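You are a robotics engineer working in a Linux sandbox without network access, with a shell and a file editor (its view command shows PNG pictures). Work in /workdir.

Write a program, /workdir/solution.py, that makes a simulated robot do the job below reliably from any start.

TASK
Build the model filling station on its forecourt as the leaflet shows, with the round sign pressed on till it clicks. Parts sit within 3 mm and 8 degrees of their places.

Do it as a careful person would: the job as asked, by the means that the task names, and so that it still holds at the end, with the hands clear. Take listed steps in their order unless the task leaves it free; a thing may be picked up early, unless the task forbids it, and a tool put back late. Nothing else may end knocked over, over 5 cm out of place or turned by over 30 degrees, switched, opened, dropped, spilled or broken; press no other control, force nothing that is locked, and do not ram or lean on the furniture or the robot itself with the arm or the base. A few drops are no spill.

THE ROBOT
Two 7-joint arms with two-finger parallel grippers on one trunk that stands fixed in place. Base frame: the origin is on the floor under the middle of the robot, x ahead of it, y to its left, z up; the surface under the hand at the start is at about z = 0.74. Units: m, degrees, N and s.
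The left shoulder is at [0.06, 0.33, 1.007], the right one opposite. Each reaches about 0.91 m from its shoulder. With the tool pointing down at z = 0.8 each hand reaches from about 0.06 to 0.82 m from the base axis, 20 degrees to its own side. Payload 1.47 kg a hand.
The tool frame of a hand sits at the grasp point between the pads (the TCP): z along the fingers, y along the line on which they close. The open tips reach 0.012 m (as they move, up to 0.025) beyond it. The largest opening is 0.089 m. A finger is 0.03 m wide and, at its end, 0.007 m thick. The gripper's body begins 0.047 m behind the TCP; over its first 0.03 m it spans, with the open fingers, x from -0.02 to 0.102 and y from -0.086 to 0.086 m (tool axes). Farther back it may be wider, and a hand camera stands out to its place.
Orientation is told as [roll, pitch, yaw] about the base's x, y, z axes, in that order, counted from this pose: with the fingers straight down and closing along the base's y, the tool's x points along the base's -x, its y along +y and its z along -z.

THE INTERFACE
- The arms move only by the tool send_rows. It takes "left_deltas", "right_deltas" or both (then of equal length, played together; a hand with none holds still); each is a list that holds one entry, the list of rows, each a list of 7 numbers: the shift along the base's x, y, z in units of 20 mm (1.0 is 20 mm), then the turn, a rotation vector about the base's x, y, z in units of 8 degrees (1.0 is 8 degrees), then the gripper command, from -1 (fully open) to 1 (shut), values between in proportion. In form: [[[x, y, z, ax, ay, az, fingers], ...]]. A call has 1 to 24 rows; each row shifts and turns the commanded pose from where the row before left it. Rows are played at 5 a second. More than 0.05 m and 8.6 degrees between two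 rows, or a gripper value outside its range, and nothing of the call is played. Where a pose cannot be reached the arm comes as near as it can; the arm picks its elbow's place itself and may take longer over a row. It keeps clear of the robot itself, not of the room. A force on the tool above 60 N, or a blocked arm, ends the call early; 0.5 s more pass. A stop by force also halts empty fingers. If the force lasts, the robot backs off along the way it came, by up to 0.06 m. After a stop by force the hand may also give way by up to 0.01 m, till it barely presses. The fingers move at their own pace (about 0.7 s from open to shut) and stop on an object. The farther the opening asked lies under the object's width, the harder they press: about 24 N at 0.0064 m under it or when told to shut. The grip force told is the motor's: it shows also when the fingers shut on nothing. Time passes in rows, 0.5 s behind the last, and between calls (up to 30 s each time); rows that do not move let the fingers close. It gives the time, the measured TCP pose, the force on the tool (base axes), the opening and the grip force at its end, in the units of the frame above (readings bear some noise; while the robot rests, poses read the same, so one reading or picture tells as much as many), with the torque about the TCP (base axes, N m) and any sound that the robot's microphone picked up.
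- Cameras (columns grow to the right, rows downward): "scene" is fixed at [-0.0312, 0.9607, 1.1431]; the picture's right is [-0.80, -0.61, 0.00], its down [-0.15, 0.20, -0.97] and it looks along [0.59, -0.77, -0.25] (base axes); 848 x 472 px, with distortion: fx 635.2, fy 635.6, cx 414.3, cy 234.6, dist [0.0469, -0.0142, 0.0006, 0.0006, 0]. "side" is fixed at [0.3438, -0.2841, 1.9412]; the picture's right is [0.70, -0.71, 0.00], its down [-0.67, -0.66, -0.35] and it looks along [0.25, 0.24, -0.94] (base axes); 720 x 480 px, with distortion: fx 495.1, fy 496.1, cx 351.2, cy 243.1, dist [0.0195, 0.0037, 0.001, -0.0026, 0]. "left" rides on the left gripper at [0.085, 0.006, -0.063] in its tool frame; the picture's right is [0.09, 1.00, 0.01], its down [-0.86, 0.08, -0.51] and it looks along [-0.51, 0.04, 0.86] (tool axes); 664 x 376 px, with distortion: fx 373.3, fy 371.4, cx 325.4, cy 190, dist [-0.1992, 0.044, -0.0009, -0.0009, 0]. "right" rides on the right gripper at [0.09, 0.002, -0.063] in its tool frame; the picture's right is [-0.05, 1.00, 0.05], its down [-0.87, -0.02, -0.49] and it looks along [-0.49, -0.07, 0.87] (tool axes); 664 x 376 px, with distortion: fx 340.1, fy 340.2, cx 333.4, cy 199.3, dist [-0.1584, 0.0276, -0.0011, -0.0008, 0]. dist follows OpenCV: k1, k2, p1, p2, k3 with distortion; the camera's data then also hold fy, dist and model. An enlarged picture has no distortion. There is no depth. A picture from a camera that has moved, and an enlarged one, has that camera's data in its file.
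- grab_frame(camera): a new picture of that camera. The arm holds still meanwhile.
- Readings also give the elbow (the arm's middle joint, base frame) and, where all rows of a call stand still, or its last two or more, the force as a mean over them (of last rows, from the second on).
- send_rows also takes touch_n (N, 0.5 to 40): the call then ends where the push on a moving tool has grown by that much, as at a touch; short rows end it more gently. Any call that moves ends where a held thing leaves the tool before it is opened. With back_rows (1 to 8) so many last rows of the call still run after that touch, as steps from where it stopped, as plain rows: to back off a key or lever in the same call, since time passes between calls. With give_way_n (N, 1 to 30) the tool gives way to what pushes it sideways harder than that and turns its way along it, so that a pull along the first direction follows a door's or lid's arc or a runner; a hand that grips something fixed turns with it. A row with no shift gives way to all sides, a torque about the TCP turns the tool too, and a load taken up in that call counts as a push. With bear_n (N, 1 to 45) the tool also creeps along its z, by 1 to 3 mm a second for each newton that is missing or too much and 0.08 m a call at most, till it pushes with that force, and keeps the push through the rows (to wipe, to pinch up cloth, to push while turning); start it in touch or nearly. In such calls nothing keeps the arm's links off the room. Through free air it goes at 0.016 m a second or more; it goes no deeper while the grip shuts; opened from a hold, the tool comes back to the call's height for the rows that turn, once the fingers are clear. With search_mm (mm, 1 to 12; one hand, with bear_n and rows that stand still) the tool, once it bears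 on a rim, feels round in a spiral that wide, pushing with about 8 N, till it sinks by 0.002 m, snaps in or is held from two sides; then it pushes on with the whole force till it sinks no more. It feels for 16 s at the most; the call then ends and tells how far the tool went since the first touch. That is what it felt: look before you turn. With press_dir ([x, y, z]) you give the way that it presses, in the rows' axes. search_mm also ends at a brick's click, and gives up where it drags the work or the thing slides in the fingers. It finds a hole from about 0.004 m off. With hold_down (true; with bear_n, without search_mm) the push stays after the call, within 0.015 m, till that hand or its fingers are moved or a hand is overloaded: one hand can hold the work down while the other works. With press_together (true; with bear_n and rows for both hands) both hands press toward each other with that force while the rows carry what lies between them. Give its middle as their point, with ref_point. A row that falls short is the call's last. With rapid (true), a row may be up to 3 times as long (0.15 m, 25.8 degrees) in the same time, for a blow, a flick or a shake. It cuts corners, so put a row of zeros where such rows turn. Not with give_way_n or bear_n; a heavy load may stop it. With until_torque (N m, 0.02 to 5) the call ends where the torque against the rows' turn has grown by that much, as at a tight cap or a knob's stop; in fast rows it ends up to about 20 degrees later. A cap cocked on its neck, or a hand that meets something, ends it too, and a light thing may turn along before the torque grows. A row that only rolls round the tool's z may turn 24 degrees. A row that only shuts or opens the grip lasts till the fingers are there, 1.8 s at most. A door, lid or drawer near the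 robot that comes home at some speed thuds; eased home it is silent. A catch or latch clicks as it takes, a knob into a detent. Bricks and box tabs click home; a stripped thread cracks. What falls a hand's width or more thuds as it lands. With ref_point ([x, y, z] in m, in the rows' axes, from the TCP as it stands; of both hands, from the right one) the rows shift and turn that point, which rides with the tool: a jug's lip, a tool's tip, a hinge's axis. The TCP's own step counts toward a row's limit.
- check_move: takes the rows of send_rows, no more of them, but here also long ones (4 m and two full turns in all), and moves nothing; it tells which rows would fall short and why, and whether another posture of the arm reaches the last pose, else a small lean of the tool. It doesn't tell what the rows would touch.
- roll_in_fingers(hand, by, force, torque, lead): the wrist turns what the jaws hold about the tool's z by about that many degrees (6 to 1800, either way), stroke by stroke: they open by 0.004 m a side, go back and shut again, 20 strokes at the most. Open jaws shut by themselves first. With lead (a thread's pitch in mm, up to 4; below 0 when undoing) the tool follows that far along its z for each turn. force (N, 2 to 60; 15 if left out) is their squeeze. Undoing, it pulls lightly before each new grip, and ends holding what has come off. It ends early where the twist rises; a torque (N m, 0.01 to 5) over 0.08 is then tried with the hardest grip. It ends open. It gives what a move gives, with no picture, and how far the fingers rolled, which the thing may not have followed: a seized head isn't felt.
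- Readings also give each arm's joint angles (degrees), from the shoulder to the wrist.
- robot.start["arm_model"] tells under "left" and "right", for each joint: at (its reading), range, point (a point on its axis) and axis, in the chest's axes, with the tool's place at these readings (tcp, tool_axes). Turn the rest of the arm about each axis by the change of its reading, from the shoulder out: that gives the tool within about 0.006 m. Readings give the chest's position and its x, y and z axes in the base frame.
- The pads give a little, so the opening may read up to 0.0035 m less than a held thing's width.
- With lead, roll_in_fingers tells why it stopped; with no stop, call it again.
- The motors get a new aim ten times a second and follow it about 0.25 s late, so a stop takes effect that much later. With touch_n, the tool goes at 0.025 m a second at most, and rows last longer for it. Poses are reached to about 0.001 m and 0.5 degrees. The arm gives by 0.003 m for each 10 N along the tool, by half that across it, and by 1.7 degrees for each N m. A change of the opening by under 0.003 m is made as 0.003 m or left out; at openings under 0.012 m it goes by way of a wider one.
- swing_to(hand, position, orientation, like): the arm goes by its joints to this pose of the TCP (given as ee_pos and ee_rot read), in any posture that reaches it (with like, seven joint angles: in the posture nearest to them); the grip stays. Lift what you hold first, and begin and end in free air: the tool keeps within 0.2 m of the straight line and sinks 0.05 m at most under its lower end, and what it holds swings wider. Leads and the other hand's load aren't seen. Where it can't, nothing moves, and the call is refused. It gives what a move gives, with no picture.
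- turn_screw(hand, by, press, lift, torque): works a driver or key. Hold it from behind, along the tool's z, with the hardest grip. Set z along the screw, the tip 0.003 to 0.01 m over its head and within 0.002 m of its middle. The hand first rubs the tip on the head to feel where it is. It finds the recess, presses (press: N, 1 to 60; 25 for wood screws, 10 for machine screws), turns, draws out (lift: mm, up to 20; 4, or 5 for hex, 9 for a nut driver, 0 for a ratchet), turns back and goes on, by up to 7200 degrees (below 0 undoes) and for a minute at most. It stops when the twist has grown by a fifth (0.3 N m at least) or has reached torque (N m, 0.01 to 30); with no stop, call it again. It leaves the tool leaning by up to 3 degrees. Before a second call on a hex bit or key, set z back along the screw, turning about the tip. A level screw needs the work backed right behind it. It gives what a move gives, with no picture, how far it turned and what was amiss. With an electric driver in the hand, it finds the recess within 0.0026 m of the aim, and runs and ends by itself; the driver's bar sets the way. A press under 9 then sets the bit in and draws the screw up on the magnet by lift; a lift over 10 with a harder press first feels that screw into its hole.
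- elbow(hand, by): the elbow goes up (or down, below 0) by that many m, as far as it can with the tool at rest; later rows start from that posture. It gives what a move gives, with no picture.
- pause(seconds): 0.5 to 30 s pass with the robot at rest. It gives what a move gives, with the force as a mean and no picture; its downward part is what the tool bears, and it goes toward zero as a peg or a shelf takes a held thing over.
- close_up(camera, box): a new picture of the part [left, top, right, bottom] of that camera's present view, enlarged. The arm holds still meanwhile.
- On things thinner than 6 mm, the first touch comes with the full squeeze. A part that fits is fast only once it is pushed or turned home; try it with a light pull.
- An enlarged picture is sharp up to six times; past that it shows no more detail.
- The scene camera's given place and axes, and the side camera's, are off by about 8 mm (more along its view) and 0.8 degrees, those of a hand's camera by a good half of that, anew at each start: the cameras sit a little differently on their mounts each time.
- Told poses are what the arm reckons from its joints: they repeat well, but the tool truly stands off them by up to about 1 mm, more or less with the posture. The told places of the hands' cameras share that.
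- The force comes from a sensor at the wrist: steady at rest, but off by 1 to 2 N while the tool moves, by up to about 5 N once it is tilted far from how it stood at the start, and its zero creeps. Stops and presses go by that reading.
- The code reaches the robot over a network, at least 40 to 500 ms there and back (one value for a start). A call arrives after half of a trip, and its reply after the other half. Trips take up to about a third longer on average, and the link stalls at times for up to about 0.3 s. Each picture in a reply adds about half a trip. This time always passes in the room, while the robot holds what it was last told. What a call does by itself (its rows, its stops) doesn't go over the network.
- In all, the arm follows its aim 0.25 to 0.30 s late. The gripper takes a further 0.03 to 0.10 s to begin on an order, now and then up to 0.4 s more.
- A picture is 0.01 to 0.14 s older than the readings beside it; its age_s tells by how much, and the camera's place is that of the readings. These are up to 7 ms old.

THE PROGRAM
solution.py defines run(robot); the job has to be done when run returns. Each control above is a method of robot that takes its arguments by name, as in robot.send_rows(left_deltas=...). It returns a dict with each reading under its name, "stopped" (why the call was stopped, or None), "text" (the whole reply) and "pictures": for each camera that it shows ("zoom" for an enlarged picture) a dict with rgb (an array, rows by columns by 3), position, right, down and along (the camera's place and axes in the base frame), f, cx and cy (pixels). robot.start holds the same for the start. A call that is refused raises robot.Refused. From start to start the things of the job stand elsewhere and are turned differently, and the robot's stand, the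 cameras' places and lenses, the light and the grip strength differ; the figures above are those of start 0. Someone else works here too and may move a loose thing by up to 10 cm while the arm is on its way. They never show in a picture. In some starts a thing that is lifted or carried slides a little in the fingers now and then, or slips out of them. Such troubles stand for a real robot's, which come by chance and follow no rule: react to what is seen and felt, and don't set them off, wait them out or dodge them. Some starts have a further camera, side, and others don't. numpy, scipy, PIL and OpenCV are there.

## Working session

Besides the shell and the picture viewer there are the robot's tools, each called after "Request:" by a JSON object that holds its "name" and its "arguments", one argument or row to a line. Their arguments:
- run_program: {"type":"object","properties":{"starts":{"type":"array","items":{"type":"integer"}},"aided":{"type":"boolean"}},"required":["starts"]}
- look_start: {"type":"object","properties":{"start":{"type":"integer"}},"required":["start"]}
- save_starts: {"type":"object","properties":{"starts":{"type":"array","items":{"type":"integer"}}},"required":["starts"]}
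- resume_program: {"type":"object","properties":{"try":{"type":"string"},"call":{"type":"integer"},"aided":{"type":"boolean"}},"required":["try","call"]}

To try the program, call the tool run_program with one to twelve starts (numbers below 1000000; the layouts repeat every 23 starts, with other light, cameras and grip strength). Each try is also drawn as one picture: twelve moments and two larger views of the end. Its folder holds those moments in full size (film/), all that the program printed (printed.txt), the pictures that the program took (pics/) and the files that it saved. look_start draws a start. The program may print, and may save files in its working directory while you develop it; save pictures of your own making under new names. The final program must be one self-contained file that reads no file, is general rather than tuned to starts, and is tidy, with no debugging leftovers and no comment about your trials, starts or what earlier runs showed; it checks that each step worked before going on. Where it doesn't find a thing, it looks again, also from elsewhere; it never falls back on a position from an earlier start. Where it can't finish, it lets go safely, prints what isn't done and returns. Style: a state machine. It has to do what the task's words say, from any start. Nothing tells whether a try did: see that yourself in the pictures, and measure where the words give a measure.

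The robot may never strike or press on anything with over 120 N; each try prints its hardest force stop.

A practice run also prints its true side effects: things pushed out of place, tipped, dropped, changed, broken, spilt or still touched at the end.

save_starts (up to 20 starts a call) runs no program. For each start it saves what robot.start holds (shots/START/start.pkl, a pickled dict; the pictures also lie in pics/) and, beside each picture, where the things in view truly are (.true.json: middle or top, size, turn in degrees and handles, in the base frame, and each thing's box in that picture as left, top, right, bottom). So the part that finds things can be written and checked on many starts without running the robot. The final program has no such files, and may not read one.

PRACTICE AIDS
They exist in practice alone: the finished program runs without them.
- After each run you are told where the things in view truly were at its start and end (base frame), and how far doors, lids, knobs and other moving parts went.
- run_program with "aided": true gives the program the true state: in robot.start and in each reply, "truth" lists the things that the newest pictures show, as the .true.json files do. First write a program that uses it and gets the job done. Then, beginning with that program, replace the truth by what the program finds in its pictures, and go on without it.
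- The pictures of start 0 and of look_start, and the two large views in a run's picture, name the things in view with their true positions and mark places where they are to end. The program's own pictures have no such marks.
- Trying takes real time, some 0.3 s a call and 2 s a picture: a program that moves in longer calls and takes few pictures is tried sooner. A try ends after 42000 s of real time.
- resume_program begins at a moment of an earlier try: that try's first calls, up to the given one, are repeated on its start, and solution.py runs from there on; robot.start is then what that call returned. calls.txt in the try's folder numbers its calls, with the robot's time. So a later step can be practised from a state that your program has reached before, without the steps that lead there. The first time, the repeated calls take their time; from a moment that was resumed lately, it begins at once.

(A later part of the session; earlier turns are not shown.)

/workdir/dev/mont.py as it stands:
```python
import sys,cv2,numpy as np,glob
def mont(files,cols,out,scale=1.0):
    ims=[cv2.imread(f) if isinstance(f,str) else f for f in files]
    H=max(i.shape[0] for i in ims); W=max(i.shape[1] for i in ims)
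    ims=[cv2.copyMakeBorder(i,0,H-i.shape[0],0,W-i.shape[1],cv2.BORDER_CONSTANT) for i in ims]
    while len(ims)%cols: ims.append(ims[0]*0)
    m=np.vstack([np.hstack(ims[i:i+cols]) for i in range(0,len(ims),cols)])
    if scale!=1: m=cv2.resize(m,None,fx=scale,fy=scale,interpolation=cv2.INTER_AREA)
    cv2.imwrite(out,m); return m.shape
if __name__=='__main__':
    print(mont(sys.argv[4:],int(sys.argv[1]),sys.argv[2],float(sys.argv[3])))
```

```bash
cd /workdir && cat src/c_vision.py
```

```text
# ---------------------------------------------------------------------------- vision

RANDOM = np.random.default_rng(0)


def camera_pose(picture):
    return frame(picture["position"], [picture["right"], picture["down"], picture["along"]])


def features(rgb):
    """For each pixel: how well it fits each colour, then the doubled direction of its edge."""
    def within(value, low, high, soft):
        return np.clip(np.minimum(value - low, high - value) / soft + 0.5, 0, 1)

    hue, saturation, brightness = cv2.split(cv2.cvtColor(rgb / 255, cv2.COLOR_RGB2HSV))
    layers = [within((hue - middle + 180) % 360 - 180, -spread, spread, 10)
              * within(saturation, *saturations, 0.16) * within(brightness, *brightnesses, 0.12)
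              for middle, spread, saturations, brightnesses in COLOURS.values()]
    layers[CHANNEL["steel"]] *= 1 - within(hue, 80, 190, 10) * within(saturation, 0.2, 2, 0.1)  # not the green table
    layers[CHANNEL["steel"]] *= 1 - layers[CHANNEL["board"]]
    brightness = cv2.GaussianBlur(brightness, (0, 0), 1) + 0.01
    dim = within(brightness / cv2.morphologyEx(brightness, cv2.MORPH_CLOSE, np.ones((27, 27))), -1, 0.9, 0.08)
    layers[CHANNEL["opening"]] = np.max([layers[CHANNEL["opening"]], layers[CHANNEL["dark"]], dim], axis=0)
    layers[CHANNEL["blank"]] *= 1 - dim
    smooth = np.sqrt(cv2.GaussianBlur(rgb, (0, 0), 0.7) + 10)
    across, down = (cv2.Sobel(smooth, -1, *order, scale=1 / 8) for order in ((1, 0), (0, 1)))
    strength = (across ** 2 + down ** 2).sum(-1) + 0.08
    for doubled in (down ** 2 - across ** 2, -2 * across * down):
        layers.append(cv2.GaussianBlur(doubled.sum(-1) / strength, (0, 0), 1.5))
    return np.float16(cv2.GaussianBlur(np.stack(layers, axis=-1), (0, 0), 0.6))


def balancing(whites):
    """The gains that make these pixels colourless."""
    white = np.median(whites, axis=0)
    return white.mean() / white


class View:
    """A picture from a hand's camera of things at about this depth."""

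    def __init__(self, picture, arm, depth):
        self.arm, self.told = arm, camera_pose(picture)
        self.focal, self.centre = picture["f"], np.array([picture["cx"], picture["cy"]])
        self.rgb = picture["rgb"]
        self.glare = (self.rgb.min(-1) > 240).mean()
        palest = self.rgb[self.rgb.min(-1) >= np.percentile(self.rgb.min(-1), 90)]
        rgb = np.float32(self.rgb * (balancing(palest) if arm.gains is None else arm.gains))
        self.size = np.array(rgb.shape[1::-1])
        self.image = cv2.GaussianBlur(255 * (rgb / 255) ** 1.6, (0, 0), 0.8)
        self.hand = arm.tool @ finger_boxes(arm.width)
        self.shrink = min(1.0, depth / self.focal / 0.6)
        self.features = features(cv2.resize(rgb, None, fx=self.shrink, fy=self.shrink,
                                            interpolation=cv2.INTER_AREA))
        self.free = np.zeros(self.features.shape[:2], np.uint8)
        self.free[1:-1, 1:-1] = 1
        self.free = self.without(self.hand).free

    def without(self, boxes):
        """A copy in which the outlines of these boxes are blanked out."""
        view = copy.copy(self)
        view.free = self.free.copy()
        for piece in carry(inv(self.camera) @ boxes, CUBE):
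            if piece[:, 2].min() > 15:
                cv2.fillConvexPoly(view.free, cv2.convexHull(np.int32(self.pixels(piece) * self.shrink)), 0)
        return view

    @property
    def camera(self):
        return pose(self.arm.offset) @ self.told @ self.arm.correction

    def pixels(self, seen):
        """Where points given in the camera's frame lie in the picture."""
        return seen[..., :2] * (self.focal / np.maximum(seen[..., 2:], 1)) + self.centre

    def cells(self, seen):
        """Row and column of the features at these points; outside the picture, of its rim."""
        cell = ((self.pixels(seen) + 0.5) * self.shrink).astype(np.int32)
        return cell[..., 1].clip(0, self.free.shape[0] - 1), cell[..., 0].clip(0, self.free.shape[1] - 1)

    def facing(self, poses, marks):
        """The marks' points in the camera's frame, and which of them face it."""
        relative = (inv(self.camera) @ poses).astype(np.float32)
        seen = carry(relative, marks[:, 0].astype(np.float32))
        eye = -(origin(relative)[..., None, :] @ relative[..., :3, :3])[..., 0, :]
        heights = [eye @ marks[:, k].T - (marks[:, 0] * marks[:, k]).sum(1) for k in (1, len(marks[0]) // 2)]
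        return relative, seen, np.maximum(*heights) > 0.15 * seen[..., 2]

    def unhidden(self, shape, place, marks, others):
        blockers = np.concatenate([place @ shape.solids @ np.diag([0.97, 0.97, 0.97, 1]), others, self.hand])
        return ~hidden(origin(self.camera), carry(place, marks[:, 0] + 0.3 * marks[:, 1]), blockers)


def colour_share(views, points, colours):
    """For each point, the mean fit of the views to one of the colours, and how many views show it."""
    fit, count = 0, 0
    for view in views:
        cell = view.cells(carry(inv(view.camera), points))
        fit = fit + view.free[cell] * np.float32(view.features[cell][:, colours]).max(1, initial=0)
        count = count + view.free[cell]
    return fit / np.maximum(count, 1), count


def likeness(shape, poses, views, others=None, count=None):
    """How well the shape in each pose fits the views in colour and edges, from 0 to about 1.

    With other boxes given, the poses lie near the first, and what is hidden there is left out.
    """
    spots, edges = shape.spots[:count], shape.edges[:count]
    colour, colour_weight, edge, edge_weight = np.zeros((4, len(poses)))
    for view in views:
        _, seen, shown = view.facing(poses, spots)
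        cell = view.cells(seen)
        shown = shown * view.free[cell] * shape.weights[:count]
        if others is not None:
            shown *= view.unhidden(shape, poses[0], spots, others)
        colour += (shown * view.features[(*cell, shape.channels[:count])]).sum(1)
        colour_weight += shown.sum(1)

        relative, seen, shown = view.facing(poses, edges)
        cell = view.cells(seen)
        shown = shown * view.free[cell]
        if others is not None:
            shown *= view.unhidden(shape, poses[0], edges, others)
        along = rotate(relative, edges[:, 3].astype(np.float32))
        a, b = (along[..., k] * seen[..., 2] - seen[..., k] * along[..., 2] for k in (0, 1))
        agreement = view.features[(*cell, -2)] * (a * a - b * b) + view.features[(*cell, -1)] * 2 * a * b
        edge += (shown * agreement / (a * a + b * b + 100)).sum(1)
        edge_weight += shown.sum(1)
    colour /= colour_weight + 0.75 * shape.sample * shape.weights[:count].sum()
    return colour ** 1.5 * (0.1 + 1.4 * edge / (edge_weight + 1.25 * shape.sample * len(edges)))


def prominence(shape, place, views, others):
    """How well a plain bar stands out from both sides and keeps its colour all along, from 0 to 1."""
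    half_x, half_y, length = shape.corners.max(0)
    axis = carry(place, np.outer(np.linspace(0.15, 0.9, 16) * length, Z))
    colours = [np.zeros((0, 3, 3))]
    for view in views:
        aside = unit(np.cross(place[:3, 2], axis[0] - origin(view.camera)))
        reach = np.abs(aside @ place[:3, :2]) @ [half_x, half_y] + 2.5
        seen = carry(inv(view.camera), axis[:, None] + np.outer([0, -reach, reach], aside))
        shown = view.free[view.cells(seen)].all(1) & ~hidden(origin(view.camera), axis, others)
        colours.append(np.log(cv2.remap(view.image, np.float32(view.pixels(seen)), None, cv2.INTER_LINEAR) + 5)[shown])
    colours = np.concatenate(colours)
    contrast = (norm(colours[:, 1:] - colours[:, :1], axis=-1).min(1) / 0.4).clip(max=1)
    greyness = (3 - np.ptp(colours[:, 0], axis=1) / 0.5).clip(0, 1)
    return contrast @ greyness / (len(colours) + 3)


def varied(place, steps, pivot):
    """The place shifted along the pivot's axes and turned about them."""
    return pivot @ pose(steps[..., :3], steps[..., 3:]) @ inv(pivot) @ place


def match_edges(shape, place, view, reach, others):
    """Points of the shape's edges, each with the plane through the camera and the edge seen near it."""
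    relative, seen, shown = view.facing(place, shape.edges)
    pixels = view.pixels(seen)
    shown &= ((pixels > 5) & (pixels < view.size - 5)).all(1) & view.unhidden(shape, place, shape.edges, others)
    if not shown.any():
        return np.zeros((2, 0, 3))
    edges, seen, pixels = shape.edges[shown], seen[shown], pixels[shown]
    along = unit(view.pixels(seen + rotate(relative, edges[:, 3])) - pixels)
    across = along[:, ::-1] * [-1, 1]
    span = np.maximum(2.0, reach * view.focal / seen[:, 2:])
    offsets = np.arange(-np.ceil(span.max()) - 1.5, np.ceil(span.max()) + 2, 0.5)
    profiles = np.mean([
        cv2.remap(view.image, np.float32((pixels + slide * along)[:, None] + offsets[:, None] * across[:, None]),
                  None, cv2.INTER_LINEAR, borderMode=cv2.BORDER_REPLICATE) for slide in (-2, 0, 2)], axis=0)
    slope = norm(profiles[:, 2:] - profiles[:, :-2], axis=2)
    before, here, after, offsets = slope[:, :-2], slope[:, 1:-1], slope[:, 2:], offsets[2:-2]
    peaks = (here >= after) & (here > before) & (here > 2.5) & (np.abs(offsets) < span)
    best = np.arange(len(edges)), (peaks * np.sqrt(here) * np.exp(-(offsets / span) ** 2)).argmax(1)
    offset = offsets[best[1]] + (before - after)[best] / np.minimum(4 * (before + after - 2 * here)[best], -1e-6)
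    planes = np.c_[across, (((view.centre - pixels) * across).sum(1) - offset) / view.focal]
    return np.array([edges[:, 0], unit(planes)])[:, peaks[best]]


def misfits(place, cameras, matches):
    return np.concatenate([(carry(inv(camera) @ place, points) * planes).sum(1)
                           for camera, (points, planes) in zip(cameras, matches)])


def least_errors(errors, unknowns, slack, tolerance):
    """Robust least squares for unknowns that should stay within their slack of zero."""
    stiffness = 1 / np.square(slack)
    for _ in range(4):
        error = errors(unknowns)
        slopes = np.array([errors(unknowns + nudge) - error for nudge in 1e-3 * np.eye(len(slack))]) / 1e-3
        weighted = slopes * 1000 / (len(error) + 30) / (1 + (error / tolerance) ** 2)
        unknowns = unknowns - np.linalg.solve(weighted @ slopes.T + np.diag(stiffness),
                                              weighted @ error + stiffness * unknowns)
    return unknowns


def locate(shape, guess, views, slack, others, pivot=None):
    """How well the shape fits the views within about the slack of the guess, and where.

    Ever smaller random steps find its colours, then its edges are laid on those in the pictures.
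    """
    pivot = pose(carry(guess, shape.middle)[0]) if pivot is None else pivot
    step, cameras = np.zeros(6), [view.camera for view in views]
    for scale in (1, 0.7, 0.5, 0.35, 0.25, 0.17, 0.12):
        steps = step + RANDOM.normal(size=(160, 6)) * slack * RANDOM.integers(0, 3, (160, 6)) * scale / 2
        steps[0] = step
        scores = likeness(shape, varied(guess, steps, pivot), views, others, 200)
        step = steps[np.argmax(scores / (1 + 0.005 * np.square(steps / slack).sum(1)))]
    for reach in (2.0, 1.2, 0.7, 0.5):
        matches = [match_edges(shape, varied(guess, step, pivot), view, reach, others) for view in views]
        step = least_errors(lambda step: misfits(varied(guess, step, pivot), cameras, matches),
                            step, slack, 0.35 * reach)
    place = varied(guess, step, pivot)
    return likeness(shape, place[None], views, others)[0], place


def reconcile(items, views):
    """Places of several things that fit all views at once, if only the first camera is where it is told to be.

    Each item is a shape, a close guess at its place, its slack, what may hide it and its pivot.
    """
    shapes, guesses, slacks, blockers, pivots = zip(*items)
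    count, later = len(items), len(views) - 1
    starts = np.array([*guesses, *(view.camera for view in views[1:])])
    pivots = np.array([*pivots, *later * [pivots[0]]])
    slack = np.concatenate([*slacks, later * [1.5, 1.5, 1.5, 0.3, 0.3, 0.3]])

    def moved(steps):
        poses = varied(starts, steps.reshape(-1, 6), pivots)
        return poses[:count], [views[0].camera, *poses[count:]]

    def errors(steps):
        places, cameras = moved(steps)
        return np.concatenate([misfits(place, cameras, found) for place, found in zip(places, matches)])

    steps = np.zeros(len(slack))
    for reach in (2.0, 1.5, 1.0, 0.7, 0.5):
        places, cameras = moved(steps)
        matches = [[match_edges(shape, view.camera @ inv(camera) @ place, view, reach, others)
                    for view, camera in zip(views, cameras)] for shape, place, others in zip(shapes, places, blockers)]
        steps = least_errors(errors, steps, slack, 0.35 * reach)
    return moved(steps)[0]


def sightings(shape, place, views, others):
    """How many of the views would show a good part of the shape."""
    count = 0
    for view in views:
        _, seen, facing = view.facing(place, shape.spots)
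        shown = facing * view.free[view.cells(seen)] * view.unhidden(shape, place, shape.spots, others)
        count += shown @ shape.weights > 0.4 * (facing @ shape.weights)
    return count


def likeliest(shape, poses, views, count, keep):
    """Indices of the poses that fit best, judged by so many of the shape's marks; no spot gets more than its share."""
    scores = np.zeros(len(poses))
    shown = np.transpose([view.free[view.cells(carry(inv(view.camera) @ poses, shape.middle))][:, 0] for view in views])
    kinds = shown @ 2 ** np.arange(len(views))
    for kind in set(kinds) - {0}:
        alike = np.nonzero(kinds == kind)[0]
        for batch in np.array_split(alike, len(alike) * count // 60000 + 1):
            scores[batch] = likeness(shape, poses[batch], list(itertools.compress(views, shown[batch[0]])), count=count)
    order = np.argsort(-scores)[:np.count_nonzero(scores > 0)]
    cells = carry(poses[order], shape.middle)[:, 0] // 24 @ [1, 1000, 0]
    return order[occurrences(cells) <= keep // 100][:keep]


def layings(shape, up, views, spots, bed, others, pitch):
    """Poses of the shape at rest on the bed over these spots, where its middle part fits the views."""
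    rest, ground = shape.resting(up), grounded(spots, bed)
    outline, plumb = carry(rest, shape.corners), lattice([0], [0], np.arange(0.8, 160))
    upward, reach = rotate(rest, shape.spots[:, 1])[:, 2] > 0.3, norm(outline[:, :2], axis=1).max()
    tops = ground + plumb[inside(plumb, rest @ shape.solids)][-1]
    ledges = np.max([grounded(ground + reach / 2 * way, bed) for way in (X, Y, -X, -Y)], axis=0)[:, 2] - ground[:, 2]
    palette = [CHANNEL["bright"] if channel == CHANNEL["white"] else channel for channel in set(shape.channels[upward])]
    coloured = np.zeros(len(ground), bool)
    for propped in (0, 7, 14):
        share, count = colour_share(views, tops[ledges >= propped] + propped * Z, palette)
        coloured[ledges >= propped] |= (share > 0.25) & (count >= min(2, len(views)))
    ground = ground[coloured][clearance(pose(tops[coloured])[:, None], others, 1.0) > 0]
    period = 360 / len(shape.twins) if abs(up[2]) == 1 else 360
    coarse = (pose(ground)[:, None] @ spin(Z, np.arange(0, period, 30))).reshape(-1, 4, 4)
    coarse = coarse[likeliest(shape.core(rest), bedded(coarse, outline, bed) @ rest, views, 14, 1500)]
    turns = np.linspace(-15, 15, 2 * int(np.ceil(reach / 3 / pitch)) + 1)[1::2]
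    return bedded((coarse[:, None] @ spin(Z, turns)).reshape(-1, 4, 4), outline, bed) @ rest


def search(shape, views, spots, bed, ups, others, pitch=3.0):
    """The likeliest places of the shape, resting with one of these sides up on the bed over these spots."""
    trials = np.concatenate([layings(shape, up, views, spots, bed, others, pitch) for up in ups])
    for count, keep in ((30, 2000), (150, 1200)):
        trials = trials[likeliest(shape, trials, views, count, keep)]
    trials = trials[clearance(trials[:, None] @ shape.solids, others, 1.0) > -4]
    places = []
    while len(trials) and len(places) < 80:
        places.append(trials[0])
        distance = norm(carry(trials, shape.middle) - carry(trials[0], shape.middle), axis=-1)[:, 0]
        angle = apart(trials[:, None], trials[0] @ shape.twins)[1].min(1)
        trials = trials[(distance > 4 * pitch) | (angle > 40)]
    return np.reshape(places, (-1, 4, 4))
```

```bash
cd /workdir && cat src/e_scene.py
```

```text
# ---------------------------------------------------------------------------- the scene

TABLE_HEIGHT = 740.0  # roughly; the pictures tell it exactly
GLIMPSED = 0.16  # likeness from which a thing counts as seen where it is expected
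RECOGNISED = 0.27  # from which it counts as seen anywhere
SURE = 0.42  # and from which no better match is sought
LEVEL = (2.5, 2.5, 1.5, 2, 2, 5)  # slack of a part that was found resting on one of its sides
ASKEW = (3, 3, 3, 6, 6, 6)  # and of one that leans on something

# Shapes that may be taken for each other, in the order of seeking: large and colourful ones first.
KINDS = [list(alike) for _, alike in itertools.groupby(
    sorted(dict.fromkeys(step.shape for step in STEPS), key=lambda shape: (shape.plain, -shape.radius)),
    lambda shape: shape.radius)]


@dataclass(eq=False)
class Thing:
    shape: Shape
    place: np.ndarray
    score: float = 1.0  # how well it fitted the pictures

    @property
    def boxes(self):
        return self.place @ self.shape.solids

    @property
    def middle(self):
        return carry(self.place, self.shape.middle)[0]

    def overlaps(self, other):
        return clearance(self.boxes[None], other.boxes)[0] < -3

    def mix_ups(self, shape):
        """Places of this shape that may have been taken for it: turned about its own axis or the upright, or overturned."""
        turns = np.outer([0, 90, 180, 270], np.eye(6)[5])
        places = [*varied(self.place, turns[:4 // len(shape.twins)], self.place)]
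        if abs(self.place[2, 2]) < 0.7:
            return places + [*varied(self.place, turns[1:], pose(self.middle))]
        overturned = self.place @ pose(shape.middle, 180 * X) @ pose(-shape.middle)
        return places + [overturned] * any(up[2] < 0 for up in shape.ups)


def boxes_of(things):
    return np.concatenate([NO_BOXES] + [thing.boxes for thing in things])


def explained(things, worth):
    """How much of the pictures these things account for."""
    return sum(max(worth(thing) - 0.25, 0.01) * thing.shape.radius ** 2 for thing in things)


def sighted(shape, guess, views, others):
    """The part that rests near the guess; a strip that goes on beyond its ends does not count as one."""
    score, place = locate(shape, guess, views, LEVEL if np.abs(guess[2, :3]).max() > 0.998 else ASKEW, others)
    extent = np.ptp(shape.corners, axis=0)
    beyond = place @ pose(np.outer([1, -1], extent * (extent == extent.max())))
    if shape.plain:
        score *= 0.35 + prominence(shape, place, views, others)
    return Thing(shape, place, score - np.clip(likeness(shape, beyond, views) - 0.1, 0, None).max())


def tipped(thing, pivot, views, others):
    """The part as it fits when it leans a little to each side, about this point of it."""
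    tips = np.c_[np.zeros((4, 3)), 9 * np.array([X, Y, -X, -Y])]
    return [sighted(thing.shape, place, views, others) for place in varied(thing.place, tips, thing.place @ pose(pivot))]


def find(shape, views, guesses, slack, least=RECOGNISED):
    """The level thing of this shape near one of the first few guesses."""
    found = [locate(shape, place, views, slack, NO_BOXES) for place in guesses[:6]]
    score, place = max(found, key=lambda pair: pair[0], default=(0, None))
    if score < least:
        raise Trouble(f"the {shape.name} is not to be seen")
    return Thing(shape, levelled(place), score)


def calibrated(arm, station, views):
    """Corrects the arm's camera by these views of the forecourt, and tells where they put it."""
    shape, place = station.shape, station.place
    seen = [max((locate(shape, place, [view], (spread, spread, spread, 0.7, 0.7, 1.5), NO_BOXES)
                 for spread in (5, 9, 14)), key=lambda pair: pair[0])[1] for view in views]
    for tolerance in (2, 0.4, 0.2):
        matches = [match_edges(shape, where, view, 0.8, NO_BOXES) for where, view in zip(seen, views)]
        cameras = np.array([view.camera for view in views])

        def errors(steps):
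            return misfits(stepped(place, steps[:6]), cameras @ pose(steps[6:9], steps[9:]), matches)

        steps = least_errors(errors, np.zeros(12), (20, 20, 20, 0.01, 0.01, 5, 10, 10, 10, 2, 2, 2), tolerance)
        place, arm.correction = stepped(place, steps[:6]), arm.correction @ pose(steps[6:9], steps[9:])
        seen = [place] * len(views)
    if np.median([likeness(shape, place[None], [view], NO_BOXES) for view in views]) < 0.5:
        arm.correction = BASE
        raise Trouble(f"the views of the {arm.side} camera do not agree")
    plaster = carry(place, lattice(np.arange(50, 140, 5), np.arange(-40, 20, 5), [0]))
    pixels = [np.int32(view.pixels(carry(inv(view.camera), plaster))).clip(0, view.size - 1) for view in views]
    arm.gains = balancing(np.concatenate([view.rgb[at[:, 1], at[:, 0]] for view, at in zip(views, pixels)]))
    return place


class Scene:
    """What stands where: the station as far as it is built, the loose parts and everything else."""

    def __init__(self, overview):
        shape = forecourt()
        spots, bed = lattice(np.arange(200, 1150, 8), np.arange(-750, 750, 8), [0]), box(2000, 2000, TABLE_HEIGHT + 8)[None]
        self.station = find(shape, overview, search(shape, overview, spots, bed, [Z], NO_BOXES, 8), (10, 10, 12, 1, 1, 3))
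        self.built, self.loose = [], []
        self.first_views, self.first_things = [], []  # of the board before anything was touched
        self.attempts = []  # the things gone for since the last one was taken
        self.set_around(overview)

    def set_around(self, overview):
        """Places the board under the forecourt, and the leaflet somewhere behind the board."""
        self.table = self.station.place @ pose((0, 30, -24))  # under the middle of the board
        self.board = self.table @ box(350, 160, (0, 8))[None]
        behind = pose(lattice(np.arange(-500, 500, 12), np.arange(130, 260, 12), [0]))
        places = (self.table @ behind[:, None] @ spin(Z, [-10, 0, 10])).reshape(-1, 4, 4)
        shape = leaflet()
        guesses = places[likeliest(shape, places, overview, 150, 5)]
        self.leaflet = find(shape, overview, guesses, (8, 8, 0.001, 0.001, 0.001, 1), GLIMPSED)
        self.clutter = self.crowded

    @property
    def floor(self):
        return np.concatenate([self.board, [self.table @ box(800, 500, (-40, 0))]])

    @property
    def crowded(self):
        """The layer over the table in which there may be things that were not seen."""
        return self.table @ box(900, 700, (0, 130))[None]

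    def obstacles(self, *without):
        things = [thing for thing in (self.station, self.leaflet, *self.loose) if thing not in without]
        return boxes_of(things)

    def area(self, pitch):
        """Points on the table wherever a part can be."""
        return carry(self.table, lattice(np.arange(-540, 540, pitch), np.arange(-380, 260, pitch), [0]))

    def peril(self, points):
        """How bad it is to lose a part at these points: by the fall, and by the distance from open ground."""
        points = carry(inv(self.table), points)
        return points[:, 2] + 2 * norm(points[:, :2] - points[:, :2].clip((-380, -200), (300, 110)), axis=1)

    @property
    def due(self):
        return next((step for step in STEPS if step not in self.built), None)

    def goal(self, step):
        return self.station.place @ step.goal

    def set_built(self, steps):
        self.built, self.station.shape = steps, forecourt()
        for step in steps:
            self.station.shape.join(step.shape, step.goal, marked=all(step.lead))
        self.station.shape.finished().sample /= 1 + 0.3 * len(steps)

    def relocate(self, views):
        """Places the station anew, wherever on the board it has got to."""
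        station, bare = self.station, forecourt()
        score, place = locate(station.shape, station.place, views, (6, 6, 0.3, 0.01, 0.01, 3), NO_BOXES)
        if score < SURE:
            guesses = [place, *search(bare, views, self.area(6), self.floor, [Z], NO_BOXES, 6)]
            place = find(station.shape, views, guesses, (8, 8, 0.3, 0.01, 0.01, 3)).place
        station.place = levelled(place)

    def built_boxes(self, without):
        return boxes_of(Thing(step.shape, self.goal(step)) for step in self.built if step is not without)

    def examine(self, step, views, others):
        """Whether the views allow that the part of this step is in its place, and the part as they show it there."""
        others = np.concatenate([others, self.station.boxes[:2], self.built_boxes(step), boxes_of(self.loose)])
        ideal = Thing(step.shape, self.goal(step))
        seated, adrift = (Thing(step.shape, *locate(step.shape, ideal.place, views, slack, others)[::-1])
                          for slack in ((0.7, 0.7, 0.7, 0.7, 0.7, 1), (3, 3, 4, 3, 3, 4)))
        seen = adrift if adrift.score > seated.score + 0.1 else seated
        off = rotate(inv(ideal.place), seen.middle - ideal.middle)
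        if any(step.lead) and not all(step.lead):
            off[0] /= 3  # along its groove, the next walls push it into place
        astray = (norm(off) > 2.7 or apart(seen.place, ideal.place)[1] > 6) and seen.score > RECOGNISED
        absent = seen.score < GLIMPSED and sightings(step.shape, ideal.place, views, others)
        return not (astray or absent), seen

    def audit(self, views):
        """Strikes off the uppermost built parts that are not in their places, and counts in lost ones that are."""
        lost = [thing.shape for thing in self.loose if self.credit(thing) < RECOGNISED]
        for step in STEPS[::-1]:
            middle = Thing(step.shape, self.goal(step)).middle
            covered = hidden(middle + 500 * Z, middle[None], self.built_boxes(step))[0]
            if step in self.built and not covered:
                placed, seen = self.examine(step, views, NO_BOXES)
                if not placed:
                    self.set_built([other for other in self.built if other is not step])
                    if seen.score > RECOGNISED:
                        self.loose.append(seen)
            elif step not in self.built and step.shape in lost + self.missing():
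                placed, seen = self.examine(step, views, NO_BOXES)
                if placed and seen.score > RECOGNISED:
                    self.set_built(self.built + [step])

    def missing(self):
        """The shapes of the parts that are neither built in nor known to lie somewhere."""
        needed = Counter(step.shape for step in STEPS if step not in self.built)
        return list(needed - Counter(thing.shape for thing in self.loose))

    def candidates(self, step):
        """The loose part that lies in the way of this step, or else those that suit it."""
        room = self.goal(step) @ step.shape.solids
        hindrances = [thing for thing in self.loose if clearance(thing.boxes[None], room)[0] < 6]
        things = [thing for thing in self.loose if thing.shape is step.shape]
        return hindrances[:1] or [thing for thing in things if self.credit(thing) > SURE] or things

    def credit(self, thing):
        """Its likeness, less if overturned, for vain attempts at its place, and as far as the room looks like it there."""
        def there(things):
            return [other.shape for other in things if norm(other.middle - thing.middle) < 12]

        known = thing.shape in there(self.first_things)
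        doubt = 0 if known else likeness(thing.shape, thing.place[None], self.first_views)[0]
        if thing.shape.plain and thing.place[2, 2] < 0.9 and np.abs(thing.place[:3, 2] @ self.table[:3, :2]).min() < 0.1:
            doubt = max(doubt, 0.65 * thing.score)  # a bar that lies along the edges of the board may just be one of them
        return thing.score - 0.15 * (thing.place[2, 2] < -0.7) - 0.1 * len(there(self.attempts)) - doubt

    def settle_on(self, alike, rivals):
        """Takes for the parts of these shapes the rivals that explain the most, and drops what then has no room."""
        rivals = rivals + [thing for thing in self.loose if thing.shape not in alike]
        credits = {thing: self.credit(thing) for thing in rivals if thing.score > RECOGNISED}
        clashes = {thing: set(filter(thing.overlaps, credits)) for thing in credits}
        ranked = sorted(credits, key=credits.get, reverse=True)

        def choice(first):
            self.loose = []
            for thing in (first, *ranked):
                if thing.shape in self.missing() and clashes[thing].isdisjoint(self.loose):
                    self.loose.append(thing)
            return self.loose

        best = max(map(choice, ranked), key=lambda things: explained(things, credits.get), default=[])
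        self.loose = sorted(best, key=ranked.index)

    def recheck(self, alike, views, wanted=()):
        """Places the known parts of these shapes anew, if the views show them well or they are wanted."""
        rivals = []
        for thing in (thing for thing in self.loose if thing.shape in alike):
            others = self.obstacles(thing)
            if sightings(thing.shape, thing.place, views, others) < 2:
                rivals.append(thing)
                continue
            seen = [sighted(shape, place, views, others) for shape in alike for place in thing.mix_ups(shape)]
            if max(one.score for one in seen) < min(0.8 * thing.score, SURE):
                seen += tipped(thing, 0 * Z, views, others)
            faint = GLIMPSED < max(one.score for one in seen) < min(thing.score, SURE)
            rivals += [thing] if faint and thing.shape not in wanted else seen
        self.settle_on(alike, rivals)

    def grounds(self, how, radius, doubtful):
        """Where a part of this size may be in this way: spots for separate searches, and what bears it there."""
        spots, plinth = self.area(3), self.station.boxes[:2]
        zones = 1 * inside(spots + Z, self.board) + inside(spots + 12 * Z, plinth)
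        if how == "standing":
            return [spots[zones < 2]], self.floor
        fixed, things = np.concatenate([self.floor, self.table @ holders(), plinth]), self.obstacles(self.leaflet, *doubtful)[2:]
        if how == "leaning":
            return [spots[inside(spots + (30 + radius) * Z, grown(self.obstacles(*doubtful), radius))]], fixed
        groups = [zones == zone for zone in range(3)] if how == "fallen" else [grounded(spots, grown(things, 10))[:, 2] > 0]
        return [spots[group] for group in groups], np.concatenate([fixed, things])

    def seek(self, alike, views, how="standing"):
        """Searches for the missing or doubtful parts of these shapes, standing as usual, fallen, piled or leaning."""
        rivals = [thing for thing in self.loose if thing.shape in alike]
        doubtful = [thing for thing in self.loose if self.credit(thing) < SURE
                    and (sightings(thing.shape, thing.place, views, NO_BOXES) or how != "standing" and thing in rivals)]
        shapes = [shape for shape in alike if shape in self.missing() + [thing.shape for thing in doubtful]]
        if not shapes:
            return
        others = self.obstacles(*(thing for thing in doubtful if thing.shape.radius <= alike[0].radius))
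        unexplained = [view.without(others[2:]) for view in views] if how in ("fallen", "leaning") else views
        groups, bed = self.grounds(how, alike[0].radius, doubtful)
        for shape, spots in itertools.product(shapes, groups):
            ups = {"standing": shape.ups[:shape.usual], "leaning": shape.slants}.get(how, shape.ups)
            places = search(shape, unexplained, spots, bed, ups, others)
            guesses = [Thing(shape, *guess) for guess in zip(places, likeness(shape, places, unexplained))]
            guesses = dict.fromkeys(guesses[:1] + sorted(guesses, key=self.credit)[-5:])
            seen = [sighted(shape, guess.place, views, others) for guess in guesses]
            for best in sorted(seen, key=self.credit)[-1:]:
                if how != "standing" and GLIMPSED < best.score < SURE:
                    seen += tipped(best, shape.middle, views, others)
            rivals += seen
        self.settle_on(alike, rivals)

    def review(self, views, wanted=()):
        """Checks the known parts and seeks the others; the wanted ones also in unusual places and postures."""
        for alike in KINDS:
            self.recheck(alike, views, wanted)
            self.seek(alike, views)
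        for how, alike in itertools.product(("fallen", "piled", "leaning"), KINDS):
            if set(alike) & set(wanted):
                known = set(self.loose)
                self.seek(alike, views, how)
                if set(self.loose) - known:
                    self.recheck(alike, views, wanted)

    def reconsider(self, views):
        """Tries whether a missing or doubtful part has been taken for another, which then lies elsewhere."""
        for alike in KINDS:
            known, self.loose = self.loose, [thing for thing in self.loose if thing.shape in alike]
            self.seek(alike, views)
            others = [thing for thing in known if thing.shape not in alike]
            ousted = [thing for thing in others if any(map(thing.overlaps, self.loose))]
            self.loose += [thing for thing in others if thing not in ousted]
            for kind in KINDS:
                if any(thing.shape in kind for thing in ousted):
                    self.seek(kind, views)
            if not ousted or explained(self.loose, attrgetter("score")) <= explained(known, attrgetter("score")):
                self.loose = known

    def map_clutter(self, views, overview):
        """Finds what lies heaped on the table around the board."""
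        self.first_views, self.first_things = views, [replace(thing) for thing in self.loose]
        known = grown(self.obstacles(), 4)
        cells = np.concatenate([self.area(30), carry(self.table, lattice(np.arange(-540, 150, 30), [280, 310, 340, 370], [0]))])
        cells = cells[~inside(cells + Z, grown(np.concatenate([self.board, known]), 20))]
        heights, standing = np.zeros(len(cells)), np.ones(len(cells), bool)
        for height in (10, 40, 70, 100):
            standing &= colour_share([*views, *overview], cells + height * Z, [CHANNEL["table"], CHANNEL["grey"]])[0] < 0.3
            heights[standing] = height + 25
        heaps = [pose(cell) @ box(20, 20, (0, height)) for cell, height in zip(cells, heights) if height]
        self.clutter = np.concatenate([self.table @ holders(), np.reshape(heaps, (-1, 4, 4))])
```

```bash
cd /workdir && cat src/g_job.py | head -330
```

```text
# ---------------------------------------------------------------------------- the job

MOST_SETBACKS = 30
MOST_TRIES = 14  # at one step of the leaflet
DOWNWARD = [0, 0, -1]
# How far from its known place the working hand's camera, and the other one, may show the station.
DRIFTS = (1.2, 1.2, 0.4, 0.01, 0.01, 0.3), (2, 2, 1.5, 0.15, 0.15, 0.6)


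class Builder:
    """The state machine: each state does one step of the job and returns the next state."""

    def __init__(self, robot):
        self.robot = robot
        self.arms = [Arm(robot, "left"), Arm(robot, "right")]
        self.scene = self.planner = self.plan = None
        self.mishap = None  # about where the last setback happened, if it was with a part
        self.doubted = np.full(3, np.inf)  # where a part last seemed to have been moved from
        self.station_doubted = False  # whether it has been sought anew while this part is held
        self.overview, self.close_views = [], []  # kept till the first survey is done
        self.setbacks, self.misses, self.presses, self.tries = 0, 0, 0, dict.fromkeys(STEPS, 0)

    def run(self):
        state = self.unfold
        while state:
            try:
                state = state()
            except Exception as trouble:
                print(f"{state.__name__}: {trouble}")
                self.setbacks += 1
                fallbacks = {self.give_up: self.finish, self.finish: None}
                state = fallbacks.get(state, self.recover if self.setbacks <= MOST_SETBACKS else self.give_up)
        undone = [step.shape.name for step in STEPS if not self.scene or step not in self.scene.built]
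        undone += ["click of the sign"] * (not self.clicked)
        print("Not done: " + ", ".join(undone) if undone else "The filling station is built.")

    @property
    def clicked(self):
        return any(arm.heard_click for arm in self.arms)

    # ---- moving and looking

    def other(self, arm):
        return self.arms[arm is self.arms[0]]

    @property
    def seeing(self):
        return [arm for arm in self.arms if not arm.dazzled]

    def nearest(self, point):
        return min(self.seeing, key=lambda arm: norm(arm.shoulder - point))

    def surroundings(self, arm):
        if self.scene is None:
            return np.concatenate([[box((200, 2000), 2000, (0, TABLE_HEIGHT + 275))], self.other(arm).boxes])
        return np.concatenate([self.scene.obstacles(), self.scene.clutter, self.scene.floor, self.other(arm).boxes])

    def travel(self, arm, goal):
        arm.drive(arm.route(goal, arm.riding, self.surroundings(arm), peril=self.scene.peril if len(arm.load) else None))

    def park(self, arm):
        if max(apart(arm.tool, arm.home)) > 10:
            self.travel(arm, arm.home)

    def look(self, arm, points, count, distances, earlier=(), spread=45, twist=0.0, enlarged=False):
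        """Up to so many views of the points from different sides."""
        other, views = self.other(arm), []
        withdrawn = pose(rotate(other.tool, origin(HOVER))) @ other.boxes
        obstacles = np.concatenate([self.surroundings(arm), grown(other.boxes, 30), grown(withdrawn, 15)])
        blockers = np.concatenate([self.scene.obstacles(), other.boxes])
        blockers = blockers[[not inside(points.mean(0)[None], piece[None])[0] for piece in blockers]]
        for _ in range(0 if arm.dazzled else count):
            cameras = [*earlier, *(view.camera for view in views)]
            route = viewpoint_route(arm, points, distances, obstacles, self.scene.crowded, blockers, cameras, spread, twist)
            if route is not None:
                arm.drive(route)
                views += arm.views(points, enlarged)
        return views

    def look_alone(self, arm, points, count, distances, **options):
        self.park(self.other(arm))
        views = self.look(arm, points, count, distances, **options)
        if len(views) < 2:
            raise Trouble("there is no place to look from")
        return views

    def look_over_station(self, arm=None):
        """Views of the station, by which it is placed anew and rid of the parts that are not in their places."""
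        scene = self.scene
        points = carry(scene.station.place, lattice([-110, 0, 120], [-70, 0, 70], [110]))
        views = self.look_alone(arm or self.nearest(points.mean(0)), points - 70 * Z, 4, (300, 350, 400), spread=60)
        scene.relocate(views)
        scene.audit(views)
        return views

    # ---- getting to know the scene

    def unfold(self):
        for arm in self.arms:
            arm.move(pose(Z * max(0, origin(arm.home)[2] - origin(arm.tool)[2])) @ arm.tool)
        for arm in self.arms:
            arm.unfold()
        return self.orient

    def look_down(self, arm, at, roll, across=0):
        """Adds a view from this point high over the arm's side of the table, turned so far toward the other side."""
        side = np.sign(arm.shoulder[1])
        shift, tilt = min(self.setbacks, 1) * RANDOM.uniform([(-70, -30, 0), (-6, -10, 0)], [(0, 30, 0), (6, 6, 0)])
        camera = pose(at * np.array([1, side, 1]) + shift, tilt - 8 * Y - across * side * X) @ spin(Z, roll) @ spin(X, 180)
        self.park(self.other(arm))
        self.travel(arm, camera @ inv(arm.mount))
        self.overview += arm.views(carry(camera, (at[2] - TABLE_HEIGHT) * Z))

    def orient(self):
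        """Finds the forecourt, its board and the leaflet from high above."""
        self.overview = []
        for arm in self.seeing:
            self.look_down(arm, (530, 220, 1280), 90 * np.sign(arm.shoulder[1]) - 90)
            self.look_down(arm, (600, 130, 1260), -90)
        brightest = max(self.overview, key=lambda view: view.glare)
        brightest.arm.dazzled = brightest.glare > 0.25 and len(self.seeing) == 2
        if len(self.seeing) == 1:
            self.overview = [view for view in self.overview if not view.arm.dazzled]
            self.look_down(*self.seeing, (480, -40, 1260), -90, 25)
        self.scene = Scene(self.overview)
        return self.calibrate

    def agree(self, views):
        """Corrects both cameras by these views, and both arms so that they put the forecourt in one place."""
        station = self.scene.station
        views = [view for view in views if sightings(station.shape, station.place, [view], NO_BOXES)]
        places = [calibrated(arm, station, [view for view in views if view.arm is arm]) for arm in self.seeing]
        station.place = levelled(stepped(places[0], step_between(places[0], places[-1]) / 2))
        for arm, place in zip(self.seeing, places):
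            shift = (origin(station.place) - origin(place)).clip(-1.2, 1.2)
            arm.offset, arm.tool = arm.offset + shift, pose(shift) @ arm.tool

    def calibrate(self):
        """Works out from views of the forecourt how each hand's camera truly sits, and its white."""
        top = carry(self.scene.station.place, lattice([-140, 0, 140], [-85, 85], [6]))
        self.close_views = [view for arm in self.seeing[::-1]
                            for view in self.look_alone(arm, top, 5, (260, 320, 380), spread=55, twist=80)]
        self.agree(self.close_views)
        self.scene.set_around(self.overview + self.close_views)
        self.planner = Planner(self.arms, self.scene)
        return self.survey

    def survey(self):
        """Looks over the whole board and the table in front of it, or around the place of a mishap."""
        scene, views = self.scene, []
        spots = [(-265, 100), (-265, -120), (265, 100), (265, -120)]
        if self.setbacks:
            views = self.look_over_station()
            spots = spots + RANDOM.uniform(-60, 60, (4, 2))
        if self.mishap is not None:
            spots = carry(inv(scene.station.place), self.mishap)[:, :2]
        patches = [carry(scene.station.place, lattice([x - 60, x, x + 60], [y - 60, y, y + 60], [20])) for x, y in spots]
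        for points in sorted(patches, key=lambda points: self.nearest(points.mean(0)).side):
            views += self.look_alone(self.nearest(points.mean(0)), points, 3, (260, 320, 380))
        if self.overview:
            self.agree(self.close_views + views)
            scene.set_around(self.overview + views)
        lost = scene.missing()
        scene.review(views)
        if self.mishap is None:
            scene.reconsider(views)
        for alike in KINDS:
            scene.recheck(alike, views)
        if self.setbacks and lost + scene.missing():
            scene.review(views, lost + scene.missing())
        if self.mishap is not None and scene.missing():
            self.mishap = None
            return self.survey
        if self.overview:
            scene.map_clutter(views, self.overview + self.close_views)
            self.overview, self.close_views = [], []
        return self.choose

    # ---- one step of the leaflet

    def choose(self):
        """Has a close look at the next part and its neighbours, and plans how to take it."""
        scene, step, self.plan = self.scene, self.scene.due, None
        if any(done.clicks for done in scene.built) and not self.clicked and self.presses < 2:
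            return self.press
        if step is None:
            return self.inspect
        self.tries[step] += 1
        if self.tries[step] > MOST_TRIES:
            return self.give_up
        for looked in (False, True):
            things = scene.candidates(step)
            if not things:
                raise Trouble(f"the {step.shape.name} is not to be seen")
            if not looked:
                shape = things[0].shape
                points = carry(things[0].place, shape.spots[:30, 0] + shape.spots[:30, 1])
                scene.review(self.look_alone(self.nearest(things[0].middle), points, 3, (210, 260, 320, 400)), [shape])
        scene.attempts += [replace(thing) for thing in things]
        self.plan = self.planner.plan(step, things)
        return self.approach if self.plan else self.drag

    def drag(self):
        """Draws a part that cannot be gripped where it lies into the open, with the shut fingertips."""
        thing = self.scene.candidates(self.scene.due)[0]
        arm, tool, shift = self.planner.dragging(thing)
        self.park(self.other(arm))
        arm.grip(0)
        self.travel(arm, LIFT @ tool)
        arm.move(pose(-4 * Z) @ tool, 1.5, touch_n=2.5)
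        if abs(origin(arm.tool)[2] - origin(tool)[2]) > 3.5:
            raise Trouble(f"the {thing.shape.name} is not under the fingers")
        arm.follow([*5 * [arm.tool], *line(arm.tool, pose(shift) @ arm.tool, 4)], bear_n=3, give_way_n=5, press_dir=DOWNWARD)
        thing.place = pose((origin(arm.tool) - origin(tool)) * [1, 1, 0]) @ thing.place
        arm.move(LIFT @ arm.tool, 4, touch_n=6)
        return self.choose

    def approach(self):
        """Brings the open hand over the part, and makes sure that it is still there."""
        arm, thing = self.plan.arm, self.plan.thing
        self.park(self.other(arm))
        arm.grip(opened(self.plan.width))
        self.travel(arm, self.plan.take @ HOVER)
        views, others = arm.views(thing.middle[None]), self.scene.obstacles(thing)
        if sightings(thing.shape, thing.place, views, others):
            score, place = locate(thing.shape, thing.place, views, (2, 2, 0.3, 0.2, 0.2, 2), others)
            distance, angle = apart(place, thing.place)
            if score > 0.45 * thing.score and distance < 4 and angle < 7:
                thing.place = place
            elif norm(thing.middle - self.doubted) > 3:
                self.doubted = thing.middle
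                return self.choose
        return self.take

    def take(self):
        plan, arm, thing = self.plan, self.plan.arm, self.plan.thing
        arm.move(plan.take @ HOVER)
        if not arm.move(plan.take, 4, touch_n=4) and apart(arm.tool, plan.take)[0] > 2.5:
            raise Trouble(f"the hand met something on its way to the {thing.shape.name}")
        arm.settle(plan.take, 0.7)
        arm.grip(0)
        if not -5 < arm.width - plan.width < 8:
            raise Trouble(f"the {thing.shape.name} is not between the fingers")
        if thing.shape.plain and abs(arm.width - plan.width) > 2 and plan.step in STEPS:
            plan.grasp = spin(Z, 90) @ plan.grasp  # the bar is held by its other two faces
        self.scene.loose.remove(thing)
        self.scene.attempts.clear()
        self.hold(plan.held)
        self.misses, self.station_doubted = 0, False
        if plan.step.clicks and norm(self.offset()) < 15:
            return self.straighten
        if plan.step.clicks:
            self.presses, self.arms[0].heard_click, self.arms[1].heard_click = 0, False, False
        if not arm.move(LIFT @ arm.tool, 4):
            raise Trouble(arm.stopped)
        return self.bring

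    def straighten(self):
        """Moves the sign sideways till the pole under it stands upright."""
        self.steer(0, self.offset()[2], touch_n=4)
        return self.let_go

    def hold(self, grasp):
        """Notes how the part sits in the fingers, if it is still there."""
        plan = self.plan
        plan.arm.load = NO_BOXES
        if plan.arm.width < 3.5:
            raise Trouble(f"the {plan.thing.shape.name} has slipped out")
        plan.grasp, plan.width = grasp, plan.arm.width
        plan.arm.load = inv(grasp) @ plan.thing.shape.solids

    @property
    def carried(self):
        """The pose of the held part."""
        return self.plan.arm.tool @ inv(self.plan.grasp)

    def offset(self):
        """Where the leading corner of the held part is, counted from where it belongs."""
        step = self.plan.step
        return carry(inv(self.scene.goal(step)) @ self.carried, step.corner)[0] - step.corner

    def tool_at(self, outward, height, lean=1.0):
        """Where the tool is with the held part on its way into its seat."""
        step = self.plan.step
        return self.scene.goal(step) @ step.entering(outward, height, lean) @ self.plan.grasp

    def bring(self):
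        self.park(self.other(self.plan.arm))
        self.travel(self.plan.arm, self.tool_at(10, self.plan.step.depth + WAITING))
        return self.aim

    def look_at_load(self, seat):
        """One or two views of the held part and of the station under it, from its own hand and from the free one."""
        step, helper, views = self.plan.step, self.other(self.plan.arm), self.plan.arm.views(seat[None])
        points = carry(self.carried, step.shape.spots[:40, 0] + step.shape.spots[:40, 1])
        if step in STEPS:
            around = (origin(step.goal) + lattice([-90, 0, 90], [-70, 0, 70], [0])).clip((-150, -95, 6), (150, 95, 6))
            points = np.concatenate([points, carry(self.scene.station.place, around)])
        cameras = [view.camera for view in views]
        views += self.look(helper, points, 2 - len(views), (280, 350, 430, 520, 620), cameras, 70, enlarged=True)
        if not views:
            raise Trouble("there is no place to look from")
        return views

    @property
    def foreground(self):
        """What may hide the station."""
        return np.concatenate([self.plan.arm.boxes, boxes_of(self.scene.loose)])

    def register(self, views):
        """Makes the views agree on the station, as the first of them places it; tells whether they show it."""
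        station = self.scene.station
        found = [locate(station.shape, station.place, [view], DRIFTS[view.arm is not self.plan.arm], self.foreground)
                 for view in views]
        if found[0][0] > RECOGNISED:
            station.place = levelled(found[0][1])
        for view, (score, seen) in zip(views[1:], found[1:]):
            if score > RECOGNISED:
                view.told = station.place @ inv(seen) @ view.told
        return max(score for score, _ in found) > SURE

    def find_in_hand(self, views):
        """Where the views show the held part, even if it has slid or turned in the fingers or is back to front."""
        plan, arm, shape = self.plan, self.plan.arm, self.plan.thing.shape
        others = np.concatenate([self.scene.obstacles(), arm.tool @ arm.hand(arm.width + 2)])
        pads, play = arm.tool @ pose((fingertip(arm.width) - 8) * Z), shape.play + abs(plan.lean) / 2
        across = 2 if arm.dazzled else 0.5  # another hand's camera shows the pads less exactly where they are told to be
```

```bash
cd /workdir && export OMP_NUM_THREADS=1; cat dev/fshow.py; python3 dev/fshow.py 62:1059 843 -198 780 70 660 730 12; cat runs/062_start1059/printed.txt | tail -30
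```

```text
"""fshow.py run:start x y z halfsize(mm) fromCall toCall [max] -> crops around a point from a final run's pics"""
import sys,glob,json,cv2,numpy as np
sys.path.insert(0,'/workdir/dev')
from mont import mont
r,s=sys.argv[1].split(':'); P=np.array([float(x) for x in sys.argv[2:5]]); h=float(sys.argv[5]); a,b=int(sys.argv[6]),int(sys.argv[7]); n=int(sys.argv[8]) if len(sys.argv)>8 else 12
ims=[]
for f in sorted(glob.glob(f'/workdir/runs/{int(r):03d}_start{s}/pics/*zoom.json')):
    c=int(f.split('/')[-1].split('_')[0])
    if not a<=c<=b: continue
    j=json.load(open(f)); q=np.array([j['right'],j['down'],j['along']])@(P-1000*np.array(j['position']))
    if q[2]<30: continue
    u=q[:2]*j['f']/q[2]+[j['cx'],j['cy']]; im=cv2.imread(f[:-4]+'png')
    if not(10<u[0]<im.shape[1]-10 and 10<u[1]<im.shape[0]-10): continue
    k=150/(h*j['f']/q[2]); im=cv2.warpAffine(im,np.array([[k,0,150-k*u[0]],[0,k,150-k*u[1]]]),(300,300))
    cv2.putText(im,str(c),(5,22),0,.7,(255,0,255),2); ims.append(im)
print(len(ims)); print(mont(ims[:n],4,'/workdir/tmp/m.png',1))
16
(900, 1200, 3)
choose: the column is not to be seen
take: the hand met something on its way to the column
choose: the left hand fell short
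take: the hand met something on its way to the column
take: the hand met something on its way to the column
choose: the column is not to be seen
Not done: column, column, canopy, pole, sign, taxi, click of the sign
```

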